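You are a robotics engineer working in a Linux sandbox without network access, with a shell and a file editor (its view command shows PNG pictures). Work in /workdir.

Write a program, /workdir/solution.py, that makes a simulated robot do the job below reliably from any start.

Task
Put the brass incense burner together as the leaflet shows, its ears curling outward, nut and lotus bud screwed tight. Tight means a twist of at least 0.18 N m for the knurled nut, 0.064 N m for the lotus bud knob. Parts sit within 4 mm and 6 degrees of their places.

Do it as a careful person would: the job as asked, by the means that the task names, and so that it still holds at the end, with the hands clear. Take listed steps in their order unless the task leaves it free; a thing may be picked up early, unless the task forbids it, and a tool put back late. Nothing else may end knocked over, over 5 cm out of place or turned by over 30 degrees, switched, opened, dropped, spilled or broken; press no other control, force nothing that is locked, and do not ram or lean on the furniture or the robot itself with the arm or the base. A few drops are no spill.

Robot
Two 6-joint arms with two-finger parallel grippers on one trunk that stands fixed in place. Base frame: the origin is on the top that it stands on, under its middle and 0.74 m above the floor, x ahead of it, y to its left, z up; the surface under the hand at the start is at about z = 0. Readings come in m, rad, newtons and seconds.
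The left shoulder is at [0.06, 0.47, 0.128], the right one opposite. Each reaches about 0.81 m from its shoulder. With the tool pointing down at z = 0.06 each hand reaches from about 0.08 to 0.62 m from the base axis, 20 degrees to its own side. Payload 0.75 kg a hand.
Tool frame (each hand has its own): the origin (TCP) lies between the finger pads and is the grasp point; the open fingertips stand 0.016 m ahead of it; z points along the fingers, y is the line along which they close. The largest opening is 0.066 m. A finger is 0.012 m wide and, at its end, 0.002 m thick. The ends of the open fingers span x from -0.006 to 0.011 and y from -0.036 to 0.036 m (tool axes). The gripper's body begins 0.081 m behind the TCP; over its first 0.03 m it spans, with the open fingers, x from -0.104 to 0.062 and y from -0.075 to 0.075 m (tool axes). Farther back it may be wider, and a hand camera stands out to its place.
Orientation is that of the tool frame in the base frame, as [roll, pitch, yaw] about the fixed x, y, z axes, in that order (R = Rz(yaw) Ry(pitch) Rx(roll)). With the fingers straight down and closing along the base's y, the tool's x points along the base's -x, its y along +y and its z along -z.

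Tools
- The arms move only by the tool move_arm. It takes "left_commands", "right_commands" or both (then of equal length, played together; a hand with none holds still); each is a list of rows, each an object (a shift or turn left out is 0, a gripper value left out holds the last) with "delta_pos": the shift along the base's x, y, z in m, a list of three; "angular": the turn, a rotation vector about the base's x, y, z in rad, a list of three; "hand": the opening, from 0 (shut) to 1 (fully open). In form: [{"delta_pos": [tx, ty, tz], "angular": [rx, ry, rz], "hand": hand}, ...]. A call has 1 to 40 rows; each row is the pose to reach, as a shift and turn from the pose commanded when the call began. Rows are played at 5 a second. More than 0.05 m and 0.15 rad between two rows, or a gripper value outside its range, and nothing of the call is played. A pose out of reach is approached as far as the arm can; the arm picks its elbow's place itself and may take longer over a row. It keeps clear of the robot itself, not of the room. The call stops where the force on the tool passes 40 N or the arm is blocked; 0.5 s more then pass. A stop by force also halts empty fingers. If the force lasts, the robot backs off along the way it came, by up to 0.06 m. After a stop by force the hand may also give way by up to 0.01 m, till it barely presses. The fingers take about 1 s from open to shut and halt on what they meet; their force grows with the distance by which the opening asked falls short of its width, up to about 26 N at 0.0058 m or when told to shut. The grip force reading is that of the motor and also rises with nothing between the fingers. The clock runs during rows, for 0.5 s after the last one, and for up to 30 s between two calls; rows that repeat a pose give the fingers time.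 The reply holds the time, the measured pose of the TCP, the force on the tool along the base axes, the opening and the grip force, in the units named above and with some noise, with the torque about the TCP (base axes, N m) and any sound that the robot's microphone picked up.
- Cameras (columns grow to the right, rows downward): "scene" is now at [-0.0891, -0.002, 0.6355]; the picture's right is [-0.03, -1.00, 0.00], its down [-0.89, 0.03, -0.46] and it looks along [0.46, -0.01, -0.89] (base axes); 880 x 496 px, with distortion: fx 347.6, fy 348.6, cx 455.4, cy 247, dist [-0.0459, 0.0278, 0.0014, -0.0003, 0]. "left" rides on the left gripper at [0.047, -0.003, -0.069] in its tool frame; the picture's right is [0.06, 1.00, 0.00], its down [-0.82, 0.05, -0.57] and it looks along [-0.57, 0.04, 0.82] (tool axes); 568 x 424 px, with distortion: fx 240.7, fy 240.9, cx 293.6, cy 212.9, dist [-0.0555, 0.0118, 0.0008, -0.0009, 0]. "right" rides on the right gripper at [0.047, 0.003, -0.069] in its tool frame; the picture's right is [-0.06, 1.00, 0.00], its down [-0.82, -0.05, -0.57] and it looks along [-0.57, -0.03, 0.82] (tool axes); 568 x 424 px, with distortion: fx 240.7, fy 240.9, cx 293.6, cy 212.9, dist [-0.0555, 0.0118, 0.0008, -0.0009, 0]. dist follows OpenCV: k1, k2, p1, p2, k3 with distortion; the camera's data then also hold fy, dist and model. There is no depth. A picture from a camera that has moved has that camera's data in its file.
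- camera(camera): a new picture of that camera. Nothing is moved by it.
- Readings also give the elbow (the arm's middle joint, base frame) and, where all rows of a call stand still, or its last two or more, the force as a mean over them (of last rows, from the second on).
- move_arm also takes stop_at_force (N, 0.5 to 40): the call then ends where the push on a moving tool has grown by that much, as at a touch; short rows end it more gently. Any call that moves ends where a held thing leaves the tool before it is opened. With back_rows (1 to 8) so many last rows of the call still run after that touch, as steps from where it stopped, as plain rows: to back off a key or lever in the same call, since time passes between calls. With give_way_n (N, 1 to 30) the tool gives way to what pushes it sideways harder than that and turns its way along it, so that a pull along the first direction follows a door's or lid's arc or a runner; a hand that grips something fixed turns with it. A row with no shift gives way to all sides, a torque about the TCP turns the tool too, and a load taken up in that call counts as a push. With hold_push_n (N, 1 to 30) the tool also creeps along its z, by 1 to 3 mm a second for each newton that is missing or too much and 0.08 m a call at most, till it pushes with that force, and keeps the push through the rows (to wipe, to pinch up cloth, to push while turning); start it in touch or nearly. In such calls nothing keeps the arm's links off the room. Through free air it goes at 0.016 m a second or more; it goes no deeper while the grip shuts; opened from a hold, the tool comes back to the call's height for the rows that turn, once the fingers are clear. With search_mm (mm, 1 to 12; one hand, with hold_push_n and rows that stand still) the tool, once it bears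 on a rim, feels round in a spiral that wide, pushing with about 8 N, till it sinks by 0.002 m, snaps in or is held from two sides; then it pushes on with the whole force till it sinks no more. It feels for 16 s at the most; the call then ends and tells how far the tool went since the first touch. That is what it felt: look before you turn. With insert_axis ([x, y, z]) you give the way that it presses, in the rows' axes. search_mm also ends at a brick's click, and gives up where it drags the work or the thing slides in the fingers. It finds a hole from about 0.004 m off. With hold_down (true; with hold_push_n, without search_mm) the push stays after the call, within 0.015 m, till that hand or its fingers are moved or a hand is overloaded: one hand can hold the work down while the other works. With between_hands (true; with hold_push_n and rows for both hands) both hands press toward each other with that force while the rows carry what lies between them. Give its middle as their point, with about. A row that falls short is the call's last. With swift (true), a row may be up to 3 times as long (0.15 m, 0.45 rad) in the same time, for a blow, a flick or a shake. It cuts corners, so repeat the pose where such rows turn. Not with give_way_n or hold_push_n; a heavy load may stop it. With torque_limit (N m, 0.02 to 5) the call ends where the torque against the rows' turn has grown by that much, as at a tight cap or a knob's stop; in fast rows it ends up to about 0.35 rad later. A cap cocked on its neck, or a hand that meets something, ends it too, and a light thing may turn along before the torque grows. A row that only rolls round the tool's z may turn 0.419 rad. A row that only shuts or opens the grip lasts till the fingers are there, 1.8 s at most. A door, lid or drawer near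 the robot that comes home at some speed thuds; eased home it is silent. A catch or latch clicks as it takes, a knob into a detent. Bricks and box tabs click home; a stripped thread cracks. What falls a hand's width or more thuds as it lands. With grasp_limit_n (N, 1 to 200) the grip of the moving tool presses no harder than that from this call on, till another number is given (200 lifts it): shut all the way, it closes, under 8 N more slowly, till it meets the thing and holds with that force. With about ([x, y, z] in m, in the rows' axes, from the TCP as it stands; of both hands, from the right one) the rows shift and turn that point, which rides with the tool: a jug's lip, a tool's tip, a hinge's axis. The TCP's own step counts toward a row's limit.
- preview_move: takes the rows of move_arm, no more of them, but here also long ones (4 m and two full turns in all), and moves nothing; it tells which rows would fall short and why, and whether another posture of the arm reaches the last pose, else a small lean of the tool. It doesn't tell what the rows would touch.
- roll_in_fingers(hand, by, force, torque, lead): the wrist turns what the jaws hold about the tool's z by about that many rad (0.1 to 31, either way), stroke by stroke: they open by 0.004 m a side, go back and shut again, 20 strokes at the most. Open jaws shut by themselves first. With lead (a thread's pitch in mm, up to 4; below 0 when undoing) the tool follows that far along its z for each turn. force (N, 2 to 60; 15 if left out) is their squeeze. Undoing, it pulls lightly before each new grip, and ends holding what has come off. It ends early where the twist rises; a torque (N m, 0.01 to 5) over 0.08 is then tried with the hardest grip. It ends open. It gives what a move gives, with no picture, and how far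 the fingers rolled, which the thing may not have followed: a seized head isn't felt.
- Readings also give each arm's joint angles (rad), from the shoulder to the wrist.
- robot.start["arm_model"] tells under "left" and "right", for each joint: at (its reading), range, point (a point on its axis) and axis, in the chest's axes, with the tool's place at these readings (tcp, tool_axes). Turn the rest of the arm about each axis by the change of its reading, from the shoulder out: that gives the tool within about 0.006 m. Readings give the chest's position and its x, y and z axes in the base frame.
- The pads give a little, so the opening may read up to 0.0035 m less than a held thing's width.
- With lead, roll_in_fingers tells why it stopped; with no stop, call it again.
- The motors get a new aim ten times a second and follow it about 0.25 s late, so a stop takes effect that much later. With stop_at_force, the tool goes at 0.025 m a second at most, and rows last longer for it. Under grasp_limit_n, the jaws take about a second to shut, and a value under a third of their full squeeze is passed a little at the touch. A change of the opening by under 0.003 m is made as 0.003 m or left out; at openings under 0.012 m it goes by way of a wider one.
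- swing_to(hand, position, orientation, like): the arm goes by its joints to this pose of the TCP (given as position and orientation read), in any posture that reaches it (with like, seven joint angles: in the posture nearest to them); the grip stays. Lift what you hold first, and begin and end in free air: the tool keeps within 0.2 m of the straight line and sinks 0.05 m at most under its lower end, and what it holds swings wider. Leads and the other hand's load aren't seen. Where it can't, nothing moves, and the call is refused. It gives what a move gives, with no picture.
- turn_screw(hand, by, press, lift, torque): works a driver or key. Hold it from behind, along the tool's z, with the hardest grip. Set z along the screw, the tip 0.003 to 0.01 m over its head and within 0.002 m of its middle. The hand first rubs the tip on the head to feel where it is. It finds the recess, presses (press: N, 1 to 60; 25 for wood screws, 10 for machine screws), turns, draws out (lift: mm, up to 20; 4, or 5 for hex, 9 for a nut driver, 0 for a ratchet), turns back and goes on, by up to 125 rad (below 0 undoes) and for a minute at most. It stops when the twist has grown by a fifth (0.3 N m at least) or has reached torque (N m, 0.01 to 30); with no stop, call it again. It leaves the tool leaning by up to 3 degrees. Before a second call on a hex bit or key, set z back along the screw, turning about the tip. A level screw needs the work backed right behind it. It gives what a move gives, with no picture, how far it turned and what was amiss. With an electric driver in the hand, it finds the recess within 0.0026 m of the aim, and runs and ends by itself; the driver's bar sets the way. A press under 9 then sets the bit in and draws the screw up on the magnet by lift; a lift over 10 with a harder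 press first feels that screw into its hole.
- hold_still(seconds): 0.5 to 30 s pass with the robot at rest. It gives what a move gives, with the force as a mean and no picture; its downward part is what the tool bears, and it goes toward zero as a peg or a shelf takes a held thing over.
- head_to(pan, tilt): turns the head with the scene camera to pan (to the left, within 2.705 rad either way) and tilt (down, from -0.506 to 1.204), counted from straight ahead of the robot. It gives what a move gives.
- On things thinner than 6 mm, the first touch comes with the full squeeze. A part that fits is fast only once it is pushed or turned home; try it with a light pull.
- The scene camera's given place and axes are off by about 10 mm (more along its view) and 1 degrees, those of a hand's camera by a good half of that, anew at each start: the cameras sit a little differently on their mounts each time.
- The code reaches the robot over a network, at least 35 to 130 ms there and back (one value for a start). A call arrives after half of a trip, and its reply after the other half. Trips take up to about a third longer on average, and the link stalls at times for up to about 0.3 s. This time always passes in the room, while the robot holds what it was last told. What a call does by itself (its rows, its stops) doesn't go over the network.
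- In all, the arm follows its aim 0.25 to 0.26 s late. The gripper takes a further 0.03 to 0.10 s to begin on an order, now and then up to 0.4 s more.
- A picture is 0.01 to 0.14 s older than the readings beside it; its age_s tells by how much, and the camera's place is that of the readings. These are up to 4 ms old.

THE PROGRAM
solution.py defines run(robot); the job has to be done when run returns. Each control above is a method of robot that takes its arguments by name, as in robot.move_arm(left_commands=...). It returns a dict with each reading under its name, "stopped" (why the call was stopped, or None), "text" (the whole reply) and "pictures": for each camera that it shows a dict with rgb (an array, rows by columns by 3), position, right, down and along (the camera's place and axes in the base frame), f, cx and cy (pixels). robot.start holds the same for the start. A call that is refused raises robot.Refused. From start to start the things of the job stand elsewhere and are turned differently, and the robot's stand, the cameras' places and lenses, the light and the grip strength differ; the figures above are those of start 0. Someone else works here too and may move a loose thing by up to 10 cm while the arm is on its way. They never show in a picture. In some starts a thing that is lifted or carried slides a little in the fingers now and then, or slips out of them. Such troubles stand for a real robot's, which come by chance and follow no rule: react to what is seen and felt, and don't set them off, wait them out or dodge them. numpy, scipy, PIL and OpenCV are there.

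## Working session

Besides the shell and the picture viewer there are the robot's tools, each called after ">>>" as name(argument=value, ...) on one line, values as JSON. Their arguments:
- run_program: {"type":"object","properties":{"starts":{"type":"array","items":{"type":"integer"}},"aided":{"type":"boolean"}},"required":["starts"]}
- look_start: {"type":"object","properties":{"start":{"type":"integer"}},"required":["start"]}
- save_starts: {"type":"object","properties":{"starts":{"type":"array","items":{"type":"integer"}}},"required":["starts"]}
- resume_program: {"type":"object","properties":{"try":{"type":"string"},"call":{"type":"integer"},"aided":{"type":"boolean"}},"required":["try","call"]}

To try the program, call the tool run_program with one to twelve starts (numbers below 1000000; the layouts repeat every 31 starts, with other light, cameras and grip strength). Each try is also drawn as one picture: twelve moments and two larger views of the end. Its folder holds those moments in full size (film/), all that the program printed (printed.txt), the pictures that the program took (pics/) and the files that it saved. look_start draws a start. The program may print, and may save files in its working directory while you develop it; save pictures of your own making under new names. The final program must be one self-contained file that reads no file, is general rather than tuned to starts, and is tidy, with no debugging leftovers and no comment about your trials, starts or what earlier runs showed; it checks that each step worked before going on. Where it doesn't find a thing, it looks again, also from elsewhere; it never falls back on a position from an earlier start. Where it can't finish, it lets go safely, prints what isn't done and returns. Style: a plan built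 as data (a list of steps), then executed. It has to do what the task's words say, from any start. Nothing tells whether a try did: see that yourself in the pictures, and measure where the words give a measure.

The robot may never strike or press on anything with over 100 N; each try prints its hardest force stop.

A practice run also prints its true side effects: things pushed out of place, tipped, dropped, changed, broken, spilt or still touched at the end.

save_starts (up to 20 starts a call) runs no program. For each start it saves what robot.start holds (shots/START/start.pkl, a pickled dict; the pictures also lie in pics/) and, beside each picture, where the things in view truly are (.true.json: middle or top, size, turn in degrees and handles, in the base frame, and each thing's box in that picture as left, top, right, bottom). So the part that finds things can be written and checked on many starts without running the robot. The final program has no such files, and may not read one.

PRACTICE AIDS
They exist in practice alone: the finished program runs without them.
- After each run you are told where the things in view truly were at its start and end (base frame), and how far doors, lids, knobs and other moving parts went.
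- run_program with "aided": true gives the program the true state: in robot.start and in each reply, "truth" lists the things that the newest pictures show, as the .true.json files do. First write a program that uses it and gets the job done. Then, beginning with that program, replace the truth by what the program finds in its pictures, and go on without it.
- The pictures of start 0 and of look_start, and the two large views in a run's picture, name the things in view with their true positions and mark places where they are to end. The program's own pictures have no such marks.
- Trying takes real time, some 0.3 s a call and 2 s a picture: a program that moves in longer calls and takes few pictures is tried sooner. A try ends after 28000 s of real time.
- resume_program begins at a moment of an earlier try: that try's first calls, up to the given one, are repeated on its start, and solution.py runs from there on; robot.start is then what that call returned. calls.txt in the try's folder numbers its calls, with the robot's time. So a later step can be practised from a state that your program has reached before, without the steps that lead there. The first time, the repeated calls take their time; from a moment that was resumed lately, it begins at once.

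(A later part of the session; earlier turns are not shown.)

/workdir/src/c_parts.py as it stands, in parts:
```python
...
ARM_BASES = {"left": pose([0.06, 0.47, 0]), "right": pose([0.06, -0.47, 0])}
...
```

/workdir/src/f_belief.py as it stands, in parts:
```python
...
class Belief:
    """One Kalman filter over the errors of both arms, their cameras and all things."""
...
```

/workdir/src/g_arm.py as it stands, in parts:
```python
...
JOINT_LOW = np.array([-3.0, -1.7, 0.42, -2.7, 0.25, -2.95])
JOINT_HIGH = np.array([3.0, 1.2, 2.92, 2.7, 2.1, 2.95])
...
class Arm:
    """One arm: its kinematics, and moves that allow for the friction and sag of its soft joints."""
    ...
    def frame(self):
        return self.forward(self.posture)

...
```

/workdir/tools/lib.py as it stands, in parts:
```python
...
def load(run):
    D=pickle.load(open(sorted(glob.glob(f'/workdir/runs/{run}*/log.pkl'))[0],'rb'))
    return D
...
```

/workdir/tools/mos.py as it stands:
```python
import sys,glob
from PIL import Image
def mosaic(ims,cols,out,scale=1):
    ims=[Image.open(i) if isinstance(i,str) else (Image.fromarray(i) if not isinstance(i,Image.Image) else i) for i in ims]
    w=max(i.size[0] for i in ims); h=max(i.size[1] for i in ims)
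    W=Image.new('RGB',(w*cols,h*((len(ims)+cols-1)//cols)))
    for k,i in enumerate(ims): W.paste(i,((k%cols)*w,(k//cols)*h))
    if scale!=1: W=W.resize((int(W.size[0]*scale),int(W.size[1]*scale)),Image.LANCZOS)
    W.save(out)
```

>>> run_program(starts=[143,147,148,151,152,153,154,156,160,165,167,171], aided=true)

```text
start 143: the program ran to its end; ended at 965 s after 637 calls; force stops 0; side effects: none; picture: runs/033_start143/film.png
truly, at the start (base frame, m): burner foot middle [0.272, 0.042, 0.04], turned -91.0 degrees; burner stem middle [0.102, 0.091, 0.018], turned -57.0 degrees; burner bowl middle [0.414, 0.224, 0.028], turned -148.0 degrees; burner ear middle [0.167, 0.334, 0.05], turned -111.0 degrees; burner ear middle [0.196, 0.407, 0.05], turned 69.0 degrees; burner neck middle [0.432, -0.184, 0.014], turned 167.0 degrees; copper ash cup middle [0.086, -0.261, 0.018], turned -175.0 degrees; burner lid middle [0.35, 0.412, 0.037], turned 12.0 degrees; knurled nut middle [0.242, -0.073, 0.013], turned -31.0 degrees; lotus bud knob middle [0.195, 0.152, 0.013], turned -100.0 degrees; ear stand middle [0.182, 0.371, 0.014], turned -111.0 degrees; leaflet middle [0.652, 0.057, 0.133], turned -87.0 degrees
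truly, at the end (base frame, m): burner foot middle [0.271, 0.041, 0.04], turned -92.0 degrees; burner bowl middle [0.271, 0.041, 0.088], turned -173.0 degrees; burner ear middle [0.188, 0.032, 0.122], turned -173.0 degrees; burner ear middle [0.354, 0.05, 0.122], turned 7.0 degrees; burner neck middle [0.272, 0.042, 0.123], turned -148.0 degrees; burner lid middle [0.273, 0.042, 0.156], turned 74.0 degrees; lotus bud knob middle [0.273, 0.042, 0.203], turned 24.0 degrees; ear stand middle [0.184, 0.368, 0.014], turned -110.0 degrees
                                                                                                                                                                                                                                                                                                                                                                                                                                                                                           
[628 952s] BACK OUT

start 147: the program ran to its end; ended at 75 s after 77 calls; force stops 0; side effects: none; picture: runs/033_start147/film.png
truly, at the start (base frame, m): burner foot middle [0.282, 0.13, 0.04], turned 7.0 degrees; burner stem middle [0.121, 0.246, 0.018], turned 78.0 degrees; burner bowl middle [-0.001, -0.271, 0.028], turned -45.0 degrees; burner ear middle [0.211, -0.317, 0.05], turned 120.0 degrees; burner ear middle [0.249, -0.385, 0.05], turned -60.0 degrees; burner neck middle [-0.002, 0.251, 0.014], turned -73.0 degrees; copper ash cup middle [0.285, 0.442, 0.018], turned 85.0 degrees; burner lid middle [-0.046, -0.111, 0.037], turned -179.0 degrees; knurled nut middle [0.258, 0.28, 0.013], turned -169.0 degrees; lotus bud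 knob middle [0.236, -0.062, 0.013], turned 179.0 degrees; ear stand middle [0.23, -0.351, 0.014], turned 120.0 degrees
truly, at the end (base frame, m): burner foot middle [0.282, 0.13, 0.04], turned 7.0 degrees; burner stem middle [0.121, 0.246, 0.018], turned 78.0 degrees; burner bowl middle [-0.001, -0.271, 0.028], turned -45.0 degrees; burner ear middle [0.211, -0.317, 0.05], turned 120.0 degrees; burner ear middle [0.249, -0.385, 0.05], turned -60.0 degrees; burner neck middle [-0.002, 0.251, 0.014], turned -73.0 degrees; copper ash cup middle [0.285, 0.442, 0.018], turned 85.0 degrees; burner lid middle [-0.046, -0.111, 0.037], turned -179.0 degrees; knurled nut middle [0.258, 0.28, 0.013], turned -169.0 degrees; lotus bud knob middle [0.236, -0.062, 0.013], turned 179.0 degrees; ear stand middle [0.23, -0.351, 0.014], turned 120.0 degrees
                                                                                                                                                                                                                            
[51 47s] BACK OUT
[56 52s] TROUBLE the right arm does not reach there ['steps', 'perform', 'finish', 'back_out', 'line']
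[56 52s] BACK OUT
[61 56s] TROUBLE the right arm does not reach there ['run', 'steps', 'perform', 'back_out', 'line']
[61 56s] BACK OUT
[68 63s] BACK OUT

start 148: the program ran to its end; ended at 1010 s after 655 calls; force stops 0; side effects: none; picture: runs/033_start148/film.png
truly, at the start (base frame, m): burner foot middle [0.204, 0.022, 0.04], turned -97.0 degrees; burner stem middle [0.381, -0.131, 0.018], turned 28.0 degrees; burner bowl middle [0.414, 0.363, 0.028], turned 39.0 degrees; burner ear middle [0.201, 0.422, 0.05], turned -107.0 degrees; burner ear middle [0.225, 0.497, 0.05], turned 73.0 degrees; burner neck middle [0.112, -0.307, 0.014], turned 142.0 degrees; copper ash cup middle [0.283, -0.277, 0.018], turned -81.0 degrees; burner lid middle [0.252, 0.284, 0.037], turned 80.0 degrees; knurled nut middle [0.24, 0.164, 0.013], turned 116.0 degrees; lotus bud knob middle [0.337, 0.1, 0.013], turned 89.0 degrees; ear stand middle [0.213, 0.459, 0.014], turned -107.0 degrees
truly, at the end (base frame, m): burner foot middle [0.204, 0.022, 0.04], turned -97.0 degrees; burner bowl middle [0.204, 0.022, 0.088], turned 43.0 degrees; burner ear middle [0.266, 0.078, 0.122], turned 43.0 degrees; burner ear middle [0.142, -0.035, 0.122], turned -137.0 degrees; burner neck middle [0.205, 0.021, 0.123], turned 52.0 degrees; burner lid middle [0.205, 0.021, 0.156], turned -64.0 degrees; lotus bud knob middle [0.205, 0.021, 0.203], turned 67.0 degrees; ear stand middle [0.219, 0.461, 0.014], turned -105.0 degrees
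                                                                                                                                                                                                                                                                                                                                                                                                                                                                                           
[646 997s] BACK OUT

start 151: the program ran to its end; ended at 1014 s after 647 calls; force stops 0; side effects: none; picture: runs/033_start151/film.png
truly, at the start (base frame, m): burner foot middle [0.2, -0.065, 0.04], turned -171.0 degrees; burner stem middle [0.186, -0.2, 0.018], turned 176.0 degrees; burner bowl middle [0.124, 0.155, 0.028], turned 67.0 degrees; burner ear middle [0.251, 0.294, 0.05], turned -75.0 degrees; burner ear middle [0.233, 0.37, 0.05], turned 105.0 degrees; burner neck middle [0.416, -0.205, 0.014], turned 129.0 degrees; copper ash cup middle [0.271, -0.245, 0.018], turned 66.0 degrees; burner lid middle [0.363, 0.147, 0.037], turned 22.0 degrees; knurled nut middle [0.274, -0.347, 0.013], turned -32.0 degrees; lotus bud knob middle [0.366, -0.337, 0.013], turned -154.0 degrees; ear stand middle [0.242, 0.332, 0.014], turned -75.0 degrees; leaflet middle [0.629, 0.025, 0.133], turned -90.0 degrees
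truly, at the end (base frame, m): burner foot middle [0.229, 0.032, 0.04], turned 169.0 degrees; burner bowl middle [0.228, 0.032, 0.088], turned 41.0 degrees; burner ear middle [0.292, 0.087, 0.122], turned 41.0 degrees; burner ear middle [0.165, -0.023, 0.122], turned -139.0 degrees; burner neck middle [0.229, 0.032, 0.123], turned -163.0 degrees; burner lid middle [0.23, 0.03, 0.156], turned -13.0 degrees; lotus bud knob middle [0.23, 0.03, 0.203], turned 119.0 degrees; ear stand middle [0.241, 0.332, 0.014], turned -73.0 degrees
                                                                                                                                                                                                                                                                                                                                                                                                                                                                                          
[638 1001s] BACK OUT

start 152: the program ran to its end; ended at 28 s after 20 calls; force stops 0; side effects: none; picture: runs/033_start152/film.png
truly, at the start (base frame, m): burner foot middle [0.304, -0.071, 0.04], turned -88.0 degrees; burner stem middle [0.266, -0.421, 0.018], turned 44.0 degrees; burner bowl middle [0.21, 0.092, 0.028], turned 170.0 degrees; burner ear middle [0.258, 0.342, 0.05], turned -83.0 degrees; burner ear middle [0.25, 0.42, 0.05], turned 97.0 degrees; burner neck middle [0.333, -0.263, 0.014], turned -105.0 degrees; copper ash cup middle [0.063, -0.295, 0.018], turned 0.0 degrees; burner lid middle [0.464, 0.052, 0.037], turned 30.0 degrees; knurled nut middle [0.132, -0.101, 0.013], turned -91.0 degrees; lotus bud knob middle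 [0.365, 0.167, 0.013], turned -84.0 degrees; ear stand middle [0.254, 0.381, 0.014], turned -83.0 degrees; leaflet middle [0.653, -0.079, 0.133], turned -89.0 degrees
truly, at the end (base frame, m): burner foot middle [0.304, -0.071, 0.04], turned -88.0 degrees; burner stem middle [0.266, -0.421, 0.018], turned 44.0 degrees; burner bowl middle [0.21, 0.092, 0.028], turned 170.0 degrees; burner ear middle [0.258, 0.342, 0.05], turned -83.0 degrees; burner ear middle [0.25, 0.42, 0.05], turned 97.0 degrees; burner neck middle [0.333, -0.263, 0.014], turned -105.0 degrees; copper ash cup middle [0.063, -0.295, 0.018], turned 0.0 degrees; burner lid middle [0.464, 0.052, 0.037], turned 30.0 degrees; knurled nut middle [0.132, -0.101, 0.013], turned -91.0 degrees; lotus bud knob middle [0.365, 0.167, 0.013], turned -84.0 degrees; ear stand middle [0.254, 0.381, 0.014], turned -83.0 degrees
                                                                                                                                                                                                                                                                                                                                                                                                                                                                                             
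[11 15s] BACK OUT

start 153: the program ran to its end; ended at 1066 s after 704 calls; force stops 0; side effects: none; picture: runs/033_start153/film.png
truly, at the start (base frame, m): burner foot middle [0.157, -0.054, 0.04], turned 44.0 degrees; burner stem middle [0.186, 0.133, 0.018], turned -51.0 degrees; burner bowl middle [0.232, 0.281, 0.028], turned 18.0 degrees; burner ear middle [0.22, 0.401, 0.05], turned -88.0 degrees; burner ear middle [0.219, 0.479, 0.05], turned 92.0 degrees; burner neck middle [0.394, -0.183, 0.014], turned -32.0 degrees; copper ash cup middle [0.169, -0.269, 0.018], turned 118.0 degrees; burner lid middle [0.425, 0.27, 0.037], turned 102.0 degrees; knurled nut middle [0.026, -0.202, 0.013], turned 106.0 degrees; lotus bud knob middle [0.349, 0.155, 0.013], turned -134.0 degrees; leaflet middle [0.612, -0.031, 0.133], turned -85.0 degrees; ear stand middle [0.219, 0.44, 0.014], turned -88.0 degrees
truly, at the end (base frame, m): burner foot middle [0.159, -0.058, 0.04], turned 39.0 degrees; burner stem middle [0.159, -0.058, 0.042], turned 30.0 degrees; burner bowl middle [0.159, -0.057, 0.088], turned -142.0 degrees; burner ear middle [0.226, -0.007, 0.122], turned 38.0 degrees; burner ear middle [0.092, -0.108, 0.122], turned -142.0 degrees; burner neck middle [0.159, -0.056, 0.123], turned -17.0 degrees; burner lid middle [0.158, -0.055, 0.156], turned -5.0 degrees; lotus bud knob middle [0.158, -0.055, 0.203], turned 40.0 degrees; ear stand middle [0.218, 0.44, 0.014], turned -88.0 degrees
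                                                                                                                                                                                                                                                                                                                                                                                                                                                                                          
[695 1054s] BACK OUT

start 154: the program ran to its end; ended at 1142 s after 715 calls; force stops 0; side effects: none; picture: runs/033_start154/film.png
truly, at the start (base frame, m): burner foot middle [0.136, -0.227, 0.04], turned 85.0 degrees; burner stem middle [0.19, 0.424, 0.018], turned 2.0 degrees; burner bowl middle [0.395, 0.044, 0.028], turned -63.0 degrees; burner ear middle [0.339, -0.224, 0.05], turned 128.0 degrees; burner ear middle [0.386, -0.287, 0.05], turned -52.0 degrees; burner neck middle [0.039, 0.237, 0.014], turned 104.0 degrees; copper ash cup middle [0.167, 0.269, 0.018], turned 140.0 degrees; burner lid middle [0.143, 0.04, 0.037], turned -100.0 degrees; knurled nut middle [0.271, 0.24, 0.013], turned 73.0 degrees; lotus bud knob middle [0.251, 0.156, 0.013], turned -124.0 degrees; ear stand middle [0.363, -0.255, 0.014], turned 128.0 degrees
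truly, at the end (base frame, m): burner foot middle [0.141, -0.233, 0.04], turned 77.0 degrees; burner bowl middle [0.141, -0.233, 0.088], turned -58.0 degrees; burner ear middle [0.097, -0.161, 0.122], turned 122.0 degrees; burner ear middle [0.185, -0.304, 0.122], turned -58.0 degrees; burner neck middle [0.14, -0.232, 0.123], turned 177.0 degrees; burner lid middle [0.139, -0.231, 0.156], turned 110.0 degrees; lotus bud knob middle [0.139, -0.231, 0.203], turned -143.0 degrees; ear stand middle [0.359, -0.258, 0.014], turned 128.0 degrees
                                                                                                                                                                                                                                                                                                                                                                                                                                                                                          
[706 1130s] BACK OUT

start 156: the program ran to its end; ended at 1162 s after 804 calls; force stops 0; side effects: none; picture: runs/033_start156/film.png
truly, at the start (base frame, m): burner foot middle [0.229, 0.051, 0.04], turned 95.0 degrees; burner stem middle [0.338, 0.167, 0.018], turned -99.0 degrees; burner bowl middle [0.233, -0.147, 0.028], turned 43.0 degrees; burner ear middle [0.348, -0.319, 0.05], turned 109.0 degrees; burner ear middle [0.373, -0.393, 0.05], turned -71.0 degrees; burner neck middle [0.046, 0.211, 0.014], turned -108.0 degrees; copper ash cup middle [0.285, 0.342, 0.018], turned 11.0 degrees; burner lid middle [0.077, -0.137, 0.037], turned 78.0 degrees; knurled nut middle [0.17, 0.173, 0.013], turned -153.0 degrees;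 lotus bud knob middle [0.356, 0.084, 0.013], turned -64.0 degrees; ear stand middle [0.36, -0.356, 0.014], turned 109.0 degrees
truly, at the end (base frame, m): burner foot middle [0.229, 0.051, 0.04], turned 94.0 degrees; burner bowl middle [0.228, 0.051, 0.088], turned 115.0 degrees; burner ear middle [0.193, 0.127, 0.122], turned 115.0 degrees; burner ear middle [0.264, -0.025, 0.122], turned -65.0 degrees; burner neck middle [0.228, 0.05, 0.123], turned -113.0 degrees; burner lid middle [0.229, 0.049, 0.156], turned 93.0 degrees; lotus bud knob middle [0.229, 0.049, 0.203], turned -13.0 degrees; ear stand middle [0.352, -0.358, 0.014], turned 108.0 degrees
                                                                                                                                                                                                                                                                                                                                                                                                                                                                                          
[795 1149s] BACK OUT

start 160: the program ran to its end; ended at 1074 s after 699 calls; force stops 0; side effects: none; picture: runs/033_start160/film.png
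truly, at the start (base frame, m): burner foot middle [0.275, -0.044, 0.04], turned -86.0 degrees; burner stem middle [0.113, 0.011, 0.018], turned 49.0 degrees; burner bowl middle [0.298, 0.142, 0.028], turned -90.0 degrees; burner ear middle [0.133, 0.236, 0.05], turned -52.0 degrees; burner ear middle [0.086, 0.299, 0.05], turned 128.0 degrees; burner neck middle [0.276, -0.31, 0.014], turned 128.0 degrees; copper ash cup middle [0.289, -0.477, 0.018], turned -119.0 degrees; burner lid middle [0.444, 0.199, 0.037], turned 14.0 degrees; knurled nut middle [0.112, -0.107, 0.013], turned 153.0 degrees; lotus bud knob middle [0.461, -0.025, 0.013], turned 100.0 degrees; leaflet middle [0.647, -0.02, 0.133], turned -91.0 degrees; ear stand middle [0.11, 0.267, 0.014], turned -52.0 degrees
truly, at the end (base frame, m): burner foot middle [0.23, -0.033, 0.04], turned -88.0 degrees; burner bowl middle [0.23, -0.033, 0.088], turned -140.0 degrees; burner ear middle [0.166, -0.086, 0.122], turned -140.0 degrees; burner ear middle [0.295, 0.021, 0.122], turned 40.0 degrees; burner neck middle [0.231, -0.033, 0.123], turned 150.0 degrees; burner lid middle [0.232, -0.031, 0.156], turned -90.0 degrees; lotus bud knob middle [0.232, -0.031, 0.203], turned 21.0 degrees; ear stand middle [0.108, 0.265, 0.014], turned -53.0 degrees
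                                                                                                                                                                                                                                                                                                                                                                                                                                                                                          
[690 1061s] BACK OUT

start 165: the program ran to its end; ended at 997 s after 648 calls; force stops 0; side effects: none; picture: runs/033_start165/film.png
truly, at the start (base frame, m): burner foot middle [0.237, -0.05, 0.04], turned -116.0 degrees; burner stem middle [0.005, -0.299, 0.018], turned 158.0 degrees; burner bowl middle [0.171, 0.216, 0.028], turned -34.0 degrees; burner ear middle [0.245, 0.391, 0.05], turned -98.0 degrees; burner ear middle [0.257, 0.468, 0.05], turned 82.0 degrees; burner neck middle [0.37, -0.263, 0.014], turned -90.0 degrees; copper ash cup middle [0.291, -0.374, 0.018], turned 156.0 degrees; burner lid middle [0.331, 0.225, 0.037], turned -71.0 degrees; knurled nut middle [0.081, -0.062, 0.013], turned 143.0 degrees; lotus bud knob middle [0.171, -0.262, 0.013], turned -1.0 degrees; leaflet middle [0.564, -0.022, 0.133], turned -94.0 degrees; ear stand middle [0.251, 0.43, 0.014], turned -98.0 degrees
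truly, at the end (base frame, m): burner foot middle [0.238, -0.051, 0.04], turned -118.0 degrees; burner bowl middle [0.238, -0.051, 0.088], turned -104.0 degrees; burner ear middle [0.259, 0.03, 0.122], turned 76.0 degrees; burner ear middle [0.217, -0.132, 0.122], turned -104.0 degrees; burner neck middle [0.237, -0.05, 0.123], turned 172.0 degrees; burner lid middle [0.237, -0.049, 0.156], turned 169.0 degrees; lotus bud knob middle [0.237, -0.049, 0.203], turned -74.0 degrees; ear stand middle [0.247, 0.432, 0.014], turned -99.0 degrees
                                                                                                                                                                                                                                                                                                                                                                                                                                                                                           
[639 985s] BACK OUT

start 167: the program ran to its end; ended at 1457 s after 889 calls; force stops 0; side effects: none; picture: runs/033_start167/film.png
truly, at the start (base frame, m): burner foot middle [0.194, 0.054, 0.04], turned 133.0 degrees; burner stem middle [0.341, 0.379, 0.018], turned -17.0 degrees; burner bowl middle [0.175, -0.168, 0.028], turned -106.0 degrees; burner ear middle [0.185, -0.323, 0.05], turned 119.0 degrees; burner ear middle [0.221, -0.392, 0.05], turned -61.0 degrees; burner neck middle [0.005, 0.268, 0.014], turned -161.0 degrees; copper ash cup middle [0.156, 0.316, 0.018], turned 105.0 degrees; burner lid middle [-0.048, -0.138, 0.037], turned -86.0 degrees; knurled nut middle [0.228, 0.355, 0.013], turned 8.0 degrees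; lotus bud knob middle [0.181, 0.2, 0.013], turned 6.0 degrees; ear stand middle [0.203, -0.358, 0.014], turned 119.0 degrees
truly, at the end (base frame, m): burner foot middle [0.187, 0.056, 0.04], turned 126.0 degrees; burner bowl middle [0.188, 0.056, 0.088], turned -69.0 degrees; burner ear middle [0.159, 0.135, 0.122], turned 111.0 degrees; burner ear middle [0.216, -0.023, 0.122], turned -69.0 degrees; burner neck middle [0.188, 0.057, 0.123], turned -115.0 degrees; burner lid middle [0.188, 0.058, 0.156], turned 46.0 degrees; lotus bud knob middle [0.188, 0.058, 0.203], turned 152.0 degrees; ear stand middle [0.201, -0.357, 0.014], turned 118.0 degrees
                                                                                                                                                                                                                                                                                                                                                                                                                                                                                          
[880 1444s] BACK OUT

start 171: the program ran to its end; ended at 985 s after 646 calls; force stops 0; side effects: none; picture: runs/033_start171/film.png
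truly, at the start (base frame, m): burner foot middle [0.262, 0.074, 0.04], turned 178.0 degrees; burner stem middle [0.28, 0.224, 0.018], turned 87.0 degrees; burner bowl middle [0.316, -0.149, 0.028], turned 123.0 degrees; burner ear middle [0.279, -0.306, 0.05], turned 70.0 degrees; burner ear middle [0.251, -0.379, 0.05], turned -110.0 degrees; burner neck middle [0.028, 0.258, 0.014], turned -86.0 degrees; copper ash cup middle [0.197, 0.421, 0.018], turned 48.0 degrees; burner lid middle [0.117, -0.115, 0.037], turned 180.0 degrees; knurled nut middle [0.178, 0.31, 0.013], turned 175.0 degrees; lotus bud knob middle [0.205, 0.191, 0.013], turned 123.0 degrees; ear stand middle [0.265, -0.342, 0.014], turned 70.0 degrees
truly, at the end (base frame, m): burner foot middle [0.22, 0.021, 0.04], turned 176.0 degrees; burner bowl middle [0.22, 0.022, 0.088], turned 132.0 degrees; burner ear middle [0.164, 0.084, 0.122], turned 132.0 degrees; burner ear middle [0.277, -0.04, 0.122], turned -48.0 degrees; burner neck middle [0.22, 0.023, 0.123], turned -64.0 degrees; burner lid middle [0.221, 0.023, 0.156], turned 97.0 degrees; lotus bud knob middle [0.221, 0.023, 0.203], turned -68.0 degrees; ear stand middle [0.263, -0.342, 0.014], turned 69.0 degrees
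                                                                                                                                                                                                                                                                                                                                                                                                                                                                                           
[637 972s] BACK OUT
```

```bash
cd /workdir; sed 's/  */ /g' runs/033_start147/printed.txt | cut -c1-220 | head -30; echo ----; sed 's/  */ /g' runs/033_start152/printed.txt | cut -c1-1000 | head -50; cat tools/ev.sh
```

```text
[0 0s] == mark begin parts
[2 1s] mount left True [10. -2. -5.8]
[4 4s] mount left True [10. -2. -5.8]
[6 5s] mount right True [-7.2 -1.5 11.7]
[6 5s] TROUBLE the right arm finds no way there ['steps', 'perform', 'begin', 'park', 'travel', 'route']
[6 5s] BACK OUT
[11 10s] TROUBLE the right arm does not reach there ['run', 'steps', 'perform', 'back_out', 'line']
[11 10s] BACK OUT
[16 14s] TROUBLE the right arm does not reach there ['run', 'steps', 'perform', 'back_out', 'line']
[16 14s] BACK OUT
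[21 19s] TROUBLE the right arm does not reach there ['run', 'steps', 'perform', 'back_out', 'line']
[21 19s] BACK OUT
[26 24s] TROUBLE the right arm does not reach there ['run', 'steps', 'perform', 'back_out', 'line']
[26 24s] BACK OUT
[31 28s] TROUBLE the right arm does not reach there ['run', 'steps', 'perform', 'back_out', 'line']
[31 28s] BACK OUT
[36 33s] TROUBLE the right arm does not reach there ['run', 'steps', 'perform', 'back_out', 'line']
[36 33s] BACK OUT
[41 38s] TROUBLE the right arm does not reach there ['run', 'steps', 'perform', 'back_out', 'line']
[41 38s] BACK OUT
[46 42s] TROUBLE the right arm does not reach there ['run', 'steps', 'perform', 'back_out', 'line']
[46 42s] BACK OUT
[51 47s] TROUBLE the right arm does not reach there ['run', 'steps', 'perform', 'back_out', 'line']
[51 47s] TROUBLE the right arm does not reach there ['_run_module_as_main', '_run_code', '<module>', 'run', 'steps', 'perform']
[51 47s] GIVEN UP



 
[51 47s] BACK OUT
----
[0 0s] == mark begin parts
[2 1s] mount left True [ 7.4 -0.4 -7.7]
[4 4s] mount left True [ 7.2 -0.5 -7.8]
[6 5s] mount right True [-7.9 -2. 12.7]
[8 9s] mount right True [-7.9 -2. 12.7]
[9 9s] found True foot err [ 0.3 -0.3 0. ] tilt 0
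[9 9s] found True bowl err [1.2 0.7 0. ] tilt 0
[9 9s] found True stand err [-0.6 -3. 0.1] tilt 0
[9 9s] found True neck err [0.1 1.3 0. ] tilt 0
[9 9s] found True lid err [-2.1 0.2 -0.5] tilt 0
[9 9s] found True cup err [1.4 0.2 0. ] tilt 0
[9 9s] found True stem err [-0.8 2.2 0. ] tilt 0
[9 9s] found True nut err [-0.6 -0.1 0.3] tilt 90
[9 9s] found True bud err [ 0.3 -0.6 0.3] tilt 90
[11 15s] fit l bowl q 0.62 n 215 s 3 [ 2.6 -4.7 -6.3] [-1. -1. 0.4]
[11 15s] fit l foot q 0.67 n 236 s 6 [11.2 1.8 -3.6] [ 1.2 -0.8 0.8]
[11 15s] fit l lid q 0.54 n 119 s 9 [1.1 9.4 4.4] [1. 1.7 5.5]
[11 15s] CRASH y", line 2320, in g
 r = f(self, *a, **k)
 File "solution.py", line 1475, in look
 fit = self.fit(arm, view, thing)
 File "solution.py", line 2320, in g
 r = f(self, *a, **k)
 File "solution.py", line 1436, in fit
 fit = Fit(view, thing.shape, thing.frame, covariance, others).run()
 File "solution.py", line 571, in run
 self.settle(frame, self.edges(frame), (10, 7, 5, 4, 3, 2, 2))
 ~~~~~~~~~~^^^^^^^
 File "solution.py", line 493, in edges
 edges = self.shape.edges(eye, step, self.others and self.others.at(back))
 File "solution.py", line 217, in edges
 p, t = solid.edges(place(inverse(own), eye), step)
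 ~~~~~~~~~~~^^^^^^^^^^^^^^^^^^^^^^^^^^^^^^^^
 File "solution.py", line 164, in edges
 return np.concatenate(points), np.concatenate(tangents)
 ~~~~~~~~~~~~~~^^^^^^^^
ValueError: need at least one array to concatenate




 
[11 15s] BACK OUT



 
#!/bin/sh
for d in /workdir/runs/$1*; do echo "=== $d"; grep -E "TROUBLE|DROP|HOLLOW.*True|UNSEEN|LOSE|JUMP|!!|CRASH|GIVEN|ALL DONE" $d/printed.txt | grep -v "torque grew" | sed 's/(the readings are.*one//; s/; the commanded pose is now the measured one//; s/  */ /g' | cut -c1-150 | head -${2:-14}; done
```

```bash
cd /workdir; sed -n 95,278p src/d_vision.py; cat > /tmp/j1.py <<'E'
import sys; sys.path.insert(0,'/workdir/tools')
from lib import *
class R:
    def __init__(s,st): s.start=st
sts=[(f.split('/')[-2],pickle.load(open(f,'rb'))) for f in glob.glob('/workdir/shots/*/start.pkl')]+[(f.split('/')[-2],pickle.load(open(f,'rb'))['log'][0][2]) for f in glob.glob('/workdir/runs/03[13]*/log.pkl')]
Q=[]
for n,st in sts:
    for side in ARM_BASES:
        a=Arm(R(st),side,Belief()); Q.append(np.r_[a.reading,a.frame[:3,3]*[1,np.sign(a.shoulder[1]),1]])
        if not ((a.reading>JOINT_LOW)&(a.reading<JOINT_HIGH)).all(): print(n,side,a.reading,st[side+'_joint angles'],a.frame[:3,3])
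Q=np.array(Q); print(len(sts),Q.min(0),Q.max(0),sep='\n'); print([j['range'] for j in st['arm_model']['left']['joints']] if 'joints' in st['arm_model']['left'] else st['arm_model']['left'])
E
python /tmp/j1.py
```

```text
        lens = np.array([[self.focal[0], 0, self.centre[0]], [0, self.focal[1], self.centre[1]], [0, 0, 1]])
        flat = cv2.undistortPoints(np.array(pixels, float).reshape(-1, 1, 2), lens, self.distortion)[:, 0]
        return np.c_[flat, np.ones(len(flat))] @ self.frame[:3, :3].T

    def on_level(self, pixels, height):
        rays = self.rays(pixels)
        return self.eye + rays * (height - self.eye[2]) / np.minimum(rays[:, 2:], -1e-3)

    def sample(self, image, pixels):
        pixels = pixels.astype(np.float32)
        return cv2.remap(image, pixels[..., 0], pixels[..., 1], cv2.INTER_LINEAR, borderMode=cv2.BORDER_REPLICATE)

    def is_open(self, pixels):
        x, y = np.moveaxis(np.clip(np.round(pixels), 0, self.size - 1).astype(int), -1, 0)
        return self.open[y, x]

    def hide(self, points, margin=3):
        """Leaves out of all fits what lies behind the convex hull of these points."""
        hull = cv2.convexHull(np.round(self.pixels(points)).astype(np.int32))
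        cv2.fillConvexPoly(self.open, hull, 0)
        cv2.polylines(self.open, [hull], True, 0, 2 * margin)

    def silhouette(self, shape, frame):
        """The shape's image as a small mask, and that mask's corner in the picture."""
        hulls = [self.pixels(place(frame, hull)) for hull in shape.hulls]
        corner = np.floor(np.concatenate(hulls).min(0)).astype(int) - 6
        size = np.minimum(np.concatenate(hulls).max(0).astype(int) + 7 - corner, 600)
        mask = np.zeros(size[::-1], np.uint8)
        for hull in hulls:
            cv2.fillConvexPoly(mask, cv2.convexHull(np.round(4 * (hull - corner)).astype(np.int32)), 255, cv2.LINE_AA, 2)
        return mask > 200, corner

    def covered(self, shape, frame, margin=0):
        """The rows and columns of the pixels that the shape covers."""
        inside, corner = self.silhouette(shape, frame)
        return tuple(np.clip(pixels_of(grown(inside, margin)) + corner, 0, self.size - 1).T[::-1])

    def contrast(self, shape, frame):
        """How much more of what is sought lies within the shape's outline than just outside it."""
        inside, wider = (self.material[self.covered(shape, frame, margin)] for margin in (0, 6))
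        return inside.mean() - (wider.sum() - inside.sum()) / (len(wider) - len(inside))

    def normals(self, points, tangents):
        pixels = self.pixels(points)
        along = unit(self.pixels(points + 0.1 * MM * tangents) - pixels)
        return pixels, np.c_[along[:, 1], -along[:, 0]]

    def nearest_edges(self, pixels, normals, outer, reach):
        """For each expected edge point: how far along its normal the edge is found, and how surely."""
        steps = np.arange(-reach - 2.5, reach + 2.51, 0.5)
        lines = pixels[:, None] + steps[:, None] * normals[:, None]
        aside = np.c_[-normals[:, 1], normals[:, 0]][:, None]
        left, centre, right = (self.sample(self.image, lines + k * aside) for k in (-1.5, 0, 1.5))
        colour, material = (left + centre + right) / 3, self.sample(self.material, lines)
        inner, beyond = material[:, 1:-9], material[:, 9:-1]
        level = np.maximum(colour[:, 5:-3], colour[:, 3:-5]).mean(1, keepdims=True) + 25
        steep = np.linalg.norm((colour[:, 5:-3] - colour[:, 3:-5]) / level, axis=2)
        askew = np.linalg.norm((left - right)[:, 5:-5] / level, axis=2) / 3
        before, here, after, steps = steep[:, :-2], steep[:, 1:-1], steep[:, 2:], steps[5:-5]
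        sure = np.where(outer[:, None], (0.4 + 0.6 * inner) * (1 - 0.7 * beyond), 0.4 + 0.6 * np.maximum(inner, beyond))
        sure = sure * (here >= after) * (here > before) * ramp(here, 0.015, 0.09) * ramp(askew / (here + 1e-6), 0.6, 0.25)
        merit = sure * (1 + np.minimum(here, 0.3)) * np.exp(-0.5 * (steps / (0.6 * reach)) ** 2)
        best = np.arange(len(pixels)), merit.argmax(1)
        fraction = (before[best] - after[best]) / np.minimum(before[best] - 2 * here[best] + after[best], -1e-9)
        return steps[best[1]] + 0.25 * np.clip(fraction, -1, 1), sure[best]


# ---------------------------------------------------------------- fitting shapes to edges

def spread(shift, rotation):
    """A covariance from standard deviations: shift in mm, rotation in degrees, one or three of each."""
    return np.diag(np.r_[np.broadcast_to(shift, 3) * MM, np.radians(np.broadcast_to(rotation, 3))] ** 2)


class Fit:
    """Finds the pose of a shape in a view, near an expected pose with a covariance about the shape's middle."""

    def __init__(self, view, shape, expected, covariance, others=None):
        self.view, self.shape, self.expected, self.others = view, shape, expected, others
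        self.belief = np.linalg.inv(covariance)
        self.spread = np.linalg.cholesky(covariance)
        self.frame, self.covariance, self.quality, self.merit, self.count = expected, covariance, 0.0, -np.inf, 0

    def edges(self, frame):
        back = inverse(frame)
        eye = place(back, self.view.eye)
        step = max(np.linalg.norm(eye - self.shape.middle) * 3.5 / self.view.focal[0], MM)
        edges = self.shape.edges(eye, step, self.others and self.others.at(back))
        if self.view.screen:
            points = place(frame, edges[0])
            seen = self.view.screen.last_hit(points, unit(self.view.eye - points)) < 0
            edges = [values[seen] for values in edges]
        return edges

    def departure(self, frame):
        middle = self.shape.middle
        return np.r_[place(frame, middle) - place(self.expected, middle),
                     turn_vector(frame[:3, :3] @ self.expected[:3, :3].T)]

    def moved(self, frame, change):
        return shifted(turned(frame, change[3:], place(frame, self.shape.middle)), change[:3])

    def measure(self, frame, edges, reach):
        """The edge offsets in pixels, their weights, and how they change with the pose."""
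        points, tangents = place(frame, edges[0]), edges[1] @ frame[:3, :3].T
        pixels, normals = self.view.normals(points, tangents)
        offset, weight = self.view.nearest_edges(pixels, normals, edges[2], reach)
        shown = self.view.is_open(pixels)
        weight = weight * shown / (1 + (offset / max(0.3 * reach, 0.5)) ** 2)
        slope = ((self.view.pixels(points + 1e-5 * np.eye(3)[:, None]) - pixels) * normals).sum(2).T / 1e-5
        return offset, weight, np.c_[slope, np.cross(points - place(frame, self.shape.middle), slope)], shown.sum()

    def settle(self, frame, edges, reaches):
        """Slides the shape onto the nearest edges, and keeps the outcome if it is the best so far."""
        if len(edges[0]) < 8:
            return
        for reach in reaches:
            offset, weight, slope, count = self.measure(frame, edges, reach)
            trust = weight * min(1, 60 / max(count, 1)) * (4 / reach) ** 2
            if reach > 4:
                trust = trust * np.where(edges[2], 3 * weight, 0.1)
            normal = slope.T @ (slope * trust[:, None]) + self.belief
            pull = slope.T @ (trust * offset) - self.belief @ self.departure(frame)
            frame = self.moved(frame, np.linalg.solve(normal, pull))
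        away = self.departure(frame)
        quality = weight.sum() / (count + 10)
        merit = quality - 0.004 * away @ self.belief @ away
        if merit > self.merit:
            self.frame, self.quality, self.merit, self.count = frame, quality, merit, count
            self.covariance = np.linalg.inv(normal)

    def scan(self, frame, pixels):
        """Scores shifts of the outline over the picture and returns the best as (score, pose)."""
        points, tangents, outer = self.edges(frame)
        if len(points) < 8:
            return []
        some = np.linspace(0, len(points) - 1, min(len(points), 160)).astype(int)
        at, normals = self.view.normals(place(frame, points[some]), tangents[some] @ frame[:3, :3].T)
        way = np.round(np.arctan2(normals[:, 1], normals[:, 0]) / (np.pi / 8)).astype(int)
        way = np.where(outer[some], way % 16, 16 + way % 8)[:, None, None]
        grid = np.arange(-pixels, pixels + 1, 2)
        x, y = (np.clip(np.round(at[:, k:k + 1]).astype(int) + grid, 0, self.view.size[k] - 1) for k in (0, 1))
        x, y = x[:, None, :], y[:, :, None]
        score = self.view.edge_maps[way, y, x].sum(0) / (0.7 * self.view.open[y, x].sum(0) + 0.3 * len(some))
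        peaks = np.argwhere(score >= cv2.dilate(score, np.ones((5, 5))))
        peaks = peaks[np.argsort(-score[tuple(peaks.T)])[:3]]
        middle = place(frame, self.shape.middle)
        depth = (middle - self.view.eye) @ self.view.frame[:3, 2]
        targets = self.view.eye + depth * self.view.rays(self.view.pixels(middle) + grid[peaks[:, ::-1]])
        return [(score[j, i], shifted(frame, target - middle)) for (j, i), target in zip(peaks, targets)]

    def run(self, shakes=12, turns=(0,)):
        """Searches as widely as the covariance asks, also from these extra turns about the upright."""
        middle = place(self.expected, self.shape.middle)
        sight = middle - self.view.eye
        distance = np.linalg.norm(sight)
        width = 2.5 * np.linalg.norm(self.spread[:3], 2) / distance
        depth = min(1.5 * np.linalg.norm(unit(sight) @ self.spread[:3]) / distance, 0.2)
        pixels = int(min(width * self.view.focal[0], 80))
        starts = [(0, self.expected)]
        if pixels > 6:
            starts += sorted((found for angle in turns for scale in np.arange(-int(depth / 0.05), int(depth / 0.05) + 1)
                              for found in self.scan(self.moved(self.expected, np.r_[sight * 0.05 * scale, angle * UP]),
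                                                     pixels)), key=lambda found: -found[0])[:5]
        for _, frame in starts:
            self.settle(frame, self.edges(frame), (10, 7, 5, 4, 3, 2, 2))
        dice = np.random.default_rng(0)
        for k in range(shakes):
            if k % 4 == 0:
                edges = self.edges(self.frame)
            change = self.spread @ dice.normal(size=6)
            change[:3] *= min(1, 0.02 / width)
            change[:3] += sight * dice.normal() * min(depth / 2, 0.02)
            change[3:] = np.clip(change[3:], -0.06, 0.06)
            self.settle(self.moved(self.frame, change), edges, (7, 5, 4, 3, 2, 2)[k % 2 * 2:])
        self.merit = -np.inf
        self.settle(self.frame, self.edges(self.frame), (2, 2, 2))
        return self

    def evidence(self):
        """The departure from the expected pose that the picture alone speaks for, and its covariance."""
        information = np.linalg.inv(self.covariance)
        noise = np.linalg.inv(information - 0.999 * self.belief)
        return noise @ information @ self.departure(self.frame), noise
4 right [ 1.1   0.77  0.27 -0.    2.12  1.1 ] [1.098, 0.771, 0.0, 0.26, 0.0, 2.131, 1.096] [ 0.29 -0.02  0.26]
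033_start147 right [ 0.98  0.86  0.2  -0.    2.11  0.98] [0.977, 0.853, 0.0, 0.216, 0.0, 2.096, 0.976] [ 0.35 -0.04  0.22]
55
[-1.1  -0.4   0.2  -0.    1.49 -1.1   0.26  0.02  0.2 ]
[1.1  0.86 1.77 0.   2.12 1.1  0.42 0.48 0.35]
{'at': [0.63076, -0.16598, 0.0, 1.35612, -0.00105, 1.95948, 0.63076], 'range': [[-3.05433, 3.05433], [-1.81514, 1.22173], [0.0, 0.0], [0.03491, 3.10669], [-3.05433, 3.05433], [-1.8326, 2.19911], [-3.05433, 3.05433]], 'point': [[0.06, 0.47, -0.048], [0.06, 0.47, 0.0], [0.06, 0.47, 0.0], [0.0674, 0.4646, 0.3058], [0.2173, 0.3551, 0.3801], [0.2923, 0.3003, 0.4172], [0.2917, 0.3009, 0.3125]], 'axis': [[0.0, 0.0, -1.0], [0.5898, 0.8076, 0.0], [0.0, 0.0, 0.0], [0.5898, 0.8076, 0.0], [-0.7497, 0.5476, -0.3716], [0.5895, 0.8078, 0.001], [0.006, -0.0055, 1.0]], 'slides': [False, False, False, False, False, False, False], 'tcp': [0.2912, 0.3014, 0.2175], 'tool_axes': [[-1.0, -0.0011, 0.0052], [-0.0011, 1.0, 0.0055], [-0.0052, 0.0055, -1.0]]}
```

```bash
cd /workdir; sh tools/ev.sh 033 12 | grep -v "does not reach"; grep -h -E "FREE|SLIDE|slid" runs/033*/printed.txt | awk '!/FREE/ || $NF>8 || $NF=="inf"' | sed 's/  */ /g' | cut -c1-150
```

```text
=== /workdir/runs/033_start143
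[274 436s] TROUBLE the left arm was stopped: out of reach ['take', 'close_on', 'reach_for', 'settle', 'line', 'follow']
[628 952s] ALL DONE
=== /workdir/runs/033_start147
[6 5s] TROUBLE the right arm finds no way there ['steps', 'perform', 'begin', 'park', 'travel', 'route']
[51 47s] GIVEN UP
=== /workdir/runs/033_start148
[15 39s] JUMP stem [0.381, -0.131, 0.018] [0.319, -0.14, 0.018] tilt 0
[17 39s] LOSE stem see
[17 39s] TROUBLE the stem is not where it was ['take', 'close_on', 'reach_for', 'see', 'lose']
[325 529s] LOSE foot find_sockets
[325 529s] TROUBLE the foot is not where it was ['perform', 'put_in_socket', 'find_sockets', 'lose']
[347 561s] TROUBLE the left arm was stopped: out of reach ['take', 'close_on', 'reach_for', 'settle', 'line', 'follow']
[646 997s] ALL DONE
=== /workdir/runs/033_start151
[15 38s] JUMP foot [0.2, -0.065, 0.04] [0.284, -0.065, 0.04] tilt 0
[28 52s] LOSE foot fit_in
[28 52s] TROUBLE the foot is not where it was ['<lambda>', 'fit_in', 'lose']
[57 122s] JUMP foot [0.284, -0.065, 0.04] [0.233, 0.031, 0.04] tilt 0
[493 780s] !! move_arm stopped in row 6 (right hand): the held thing left the tool []
[494 781s] TROUBLE the right arm was stopped: stopped in row 6 (right hand): the held thing left the tool ['put_on', 'carry', 'take', 'line', 'follow'
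[498 784s] LOSE bud back_out
[498 784s] TROUBLE the bud is not where it was ['steps', 'perform', 'back_out', 'lose']
[638 1001s] ALL DONE
=== /workdir/runs/033_start152
[11 15s] CRASH y", line 2320, in g
=== /workdir/runs/033_start153
[116 178s] JUMP bowl [0.232, 0.281, 0.028] [0.191, 0.314, 0.028] tilt 0
[118 178s] LOSE bowl see
[118 178s] TROUBLE the bowl is not where it was ['take', 'close_on', 'reach_for', 'see', 'lose']
[695 1054s] ALL DONE
=== /workdir/runs/033_start154
[706 1130s] ALL DONE
=== /workdir/runs/033_start156
[440 622s] JUMP stand [0.36, -0.355, 0.014] [0.354, -0.355, 0.025] tilt 0
[443 626s] JUMP stand [0.352, -0.354, 0.014] [0.355, -0.357, 0.029] tilt 0
[445 628s] JUMP stand [0.355, -0.357, 0.029] [0.351, -0.356, 0.014] tilt 0
[534 785s] !! move_arm stopped in row 5 (left hand): the held thing left the tool []
[535 786s] TROUBLE the left arm was stopped: stopped in row 5 (left hand): the held thing left the tool ['<lambda>', 'fit_in', 'travel', 'follow']
[536 787s] LOSE neck back_out
[536 787s] TROUBLE the neck is not where it was ['steps', 'perform', 'back_out', 'lose']
[795 1149s] ALL DONE
=== /workdir/runs/033_start160
[23 43s] JUMP foot [0.275, -0.044, 0.04] [0.24, -0.035, 0.04] tilt 0
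[85 129s] !! move_arm stopped in row 6 (left hand): the held thing left the tool []
[86 130s] TROUBLE the left arm was stopped: stopped in row 6 (left hand): the held thing left the tool ['corner', 'carry', 'take', 'line', 'follow']
[87 130s] LOSE bud back_out
[87 130s] TROUBLE the bud is not where it was ['steps', 'perform', 'back_out', 'lose']
[430 678s] !! move_arm stopped in row 6 (right hand): the held thing left the tool []
[431 678s] TROUBLE the right arm was stopped: stopped in row 6 (right hand): the held thing left the tool ['put_on', 'carry', 'take', 'line', 'follow'
[435 682s] LOSE cup back_out
[435 682s] TROUBLE the cup is not where it was ['steps', 'perform', 'back_out', 'lose']
[690 1061s] ALL DONE
=== /workdir/runs/033_start165
[639 985s] ALL DONE
=== /workdir/runs/033_start167
[516 848s] !! move_arm stopped in row 6 (left hand): the held thing left the tool []
[517 849s] TROUBLE the left arm was stopped: stopped in row 6 (left hand): the held thing left the tool ['<lambda>', 'fit_in', 'travel', 'follow']
[518 850s] LOSE bud back_out
[518 850s] TROUBLE the bud is not where it was ['steps', 'perform', 'back_out', 'lose']
[531 877s] LOSE bud see
[531 877s] TROUBLE the bud is not where it was ['take', 'close_on', 'reach_for', 'see', 'lose']
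[588 949s] !! move_arm None ['heard: thud']
[593 957s] LOSE bud regrip
[593 957s] TROUBLE the bud is not where it was ['perform', 'screw', 'regrip', 'lose']
[608 992s] LOSE bud see
[608 992s] TROUBLE the bud is not where it was ['take', 'close_on', 'reach_for', 'see', 'lose']
[622 1018s] LOSE bud see
=== /workdir/runs/033_start171
[28 53s] JUMP foot [0.262, 0.074, 0.04] [0.217, 0.028, 0.04] tilt 0
[637 972s] ALL DONE
[48 102s] SLIDE right [282.9 -62.7] [222.9 41.2] pitch 0 cost 0.5
[62 127s] slid [233.7 31.1 40.1] err [ 1.7 -0.9 0.1] tilt 0
[14 28s] SLIDE right [276. -44.5] [218. -29.] pitch -0 cost 0.2
[28 48s] slid [235.1 -32.8 40.1] err [ 6.1 -1.8 0.1] tilt 0
[14 23s] SLIDE left [265. 76.6] [208.4 20.1] pitch -0 cost 0.0
[33 58s] slid [222.3 28.7 40.1] err [6.3 0.7 0.1] tilt 0
```

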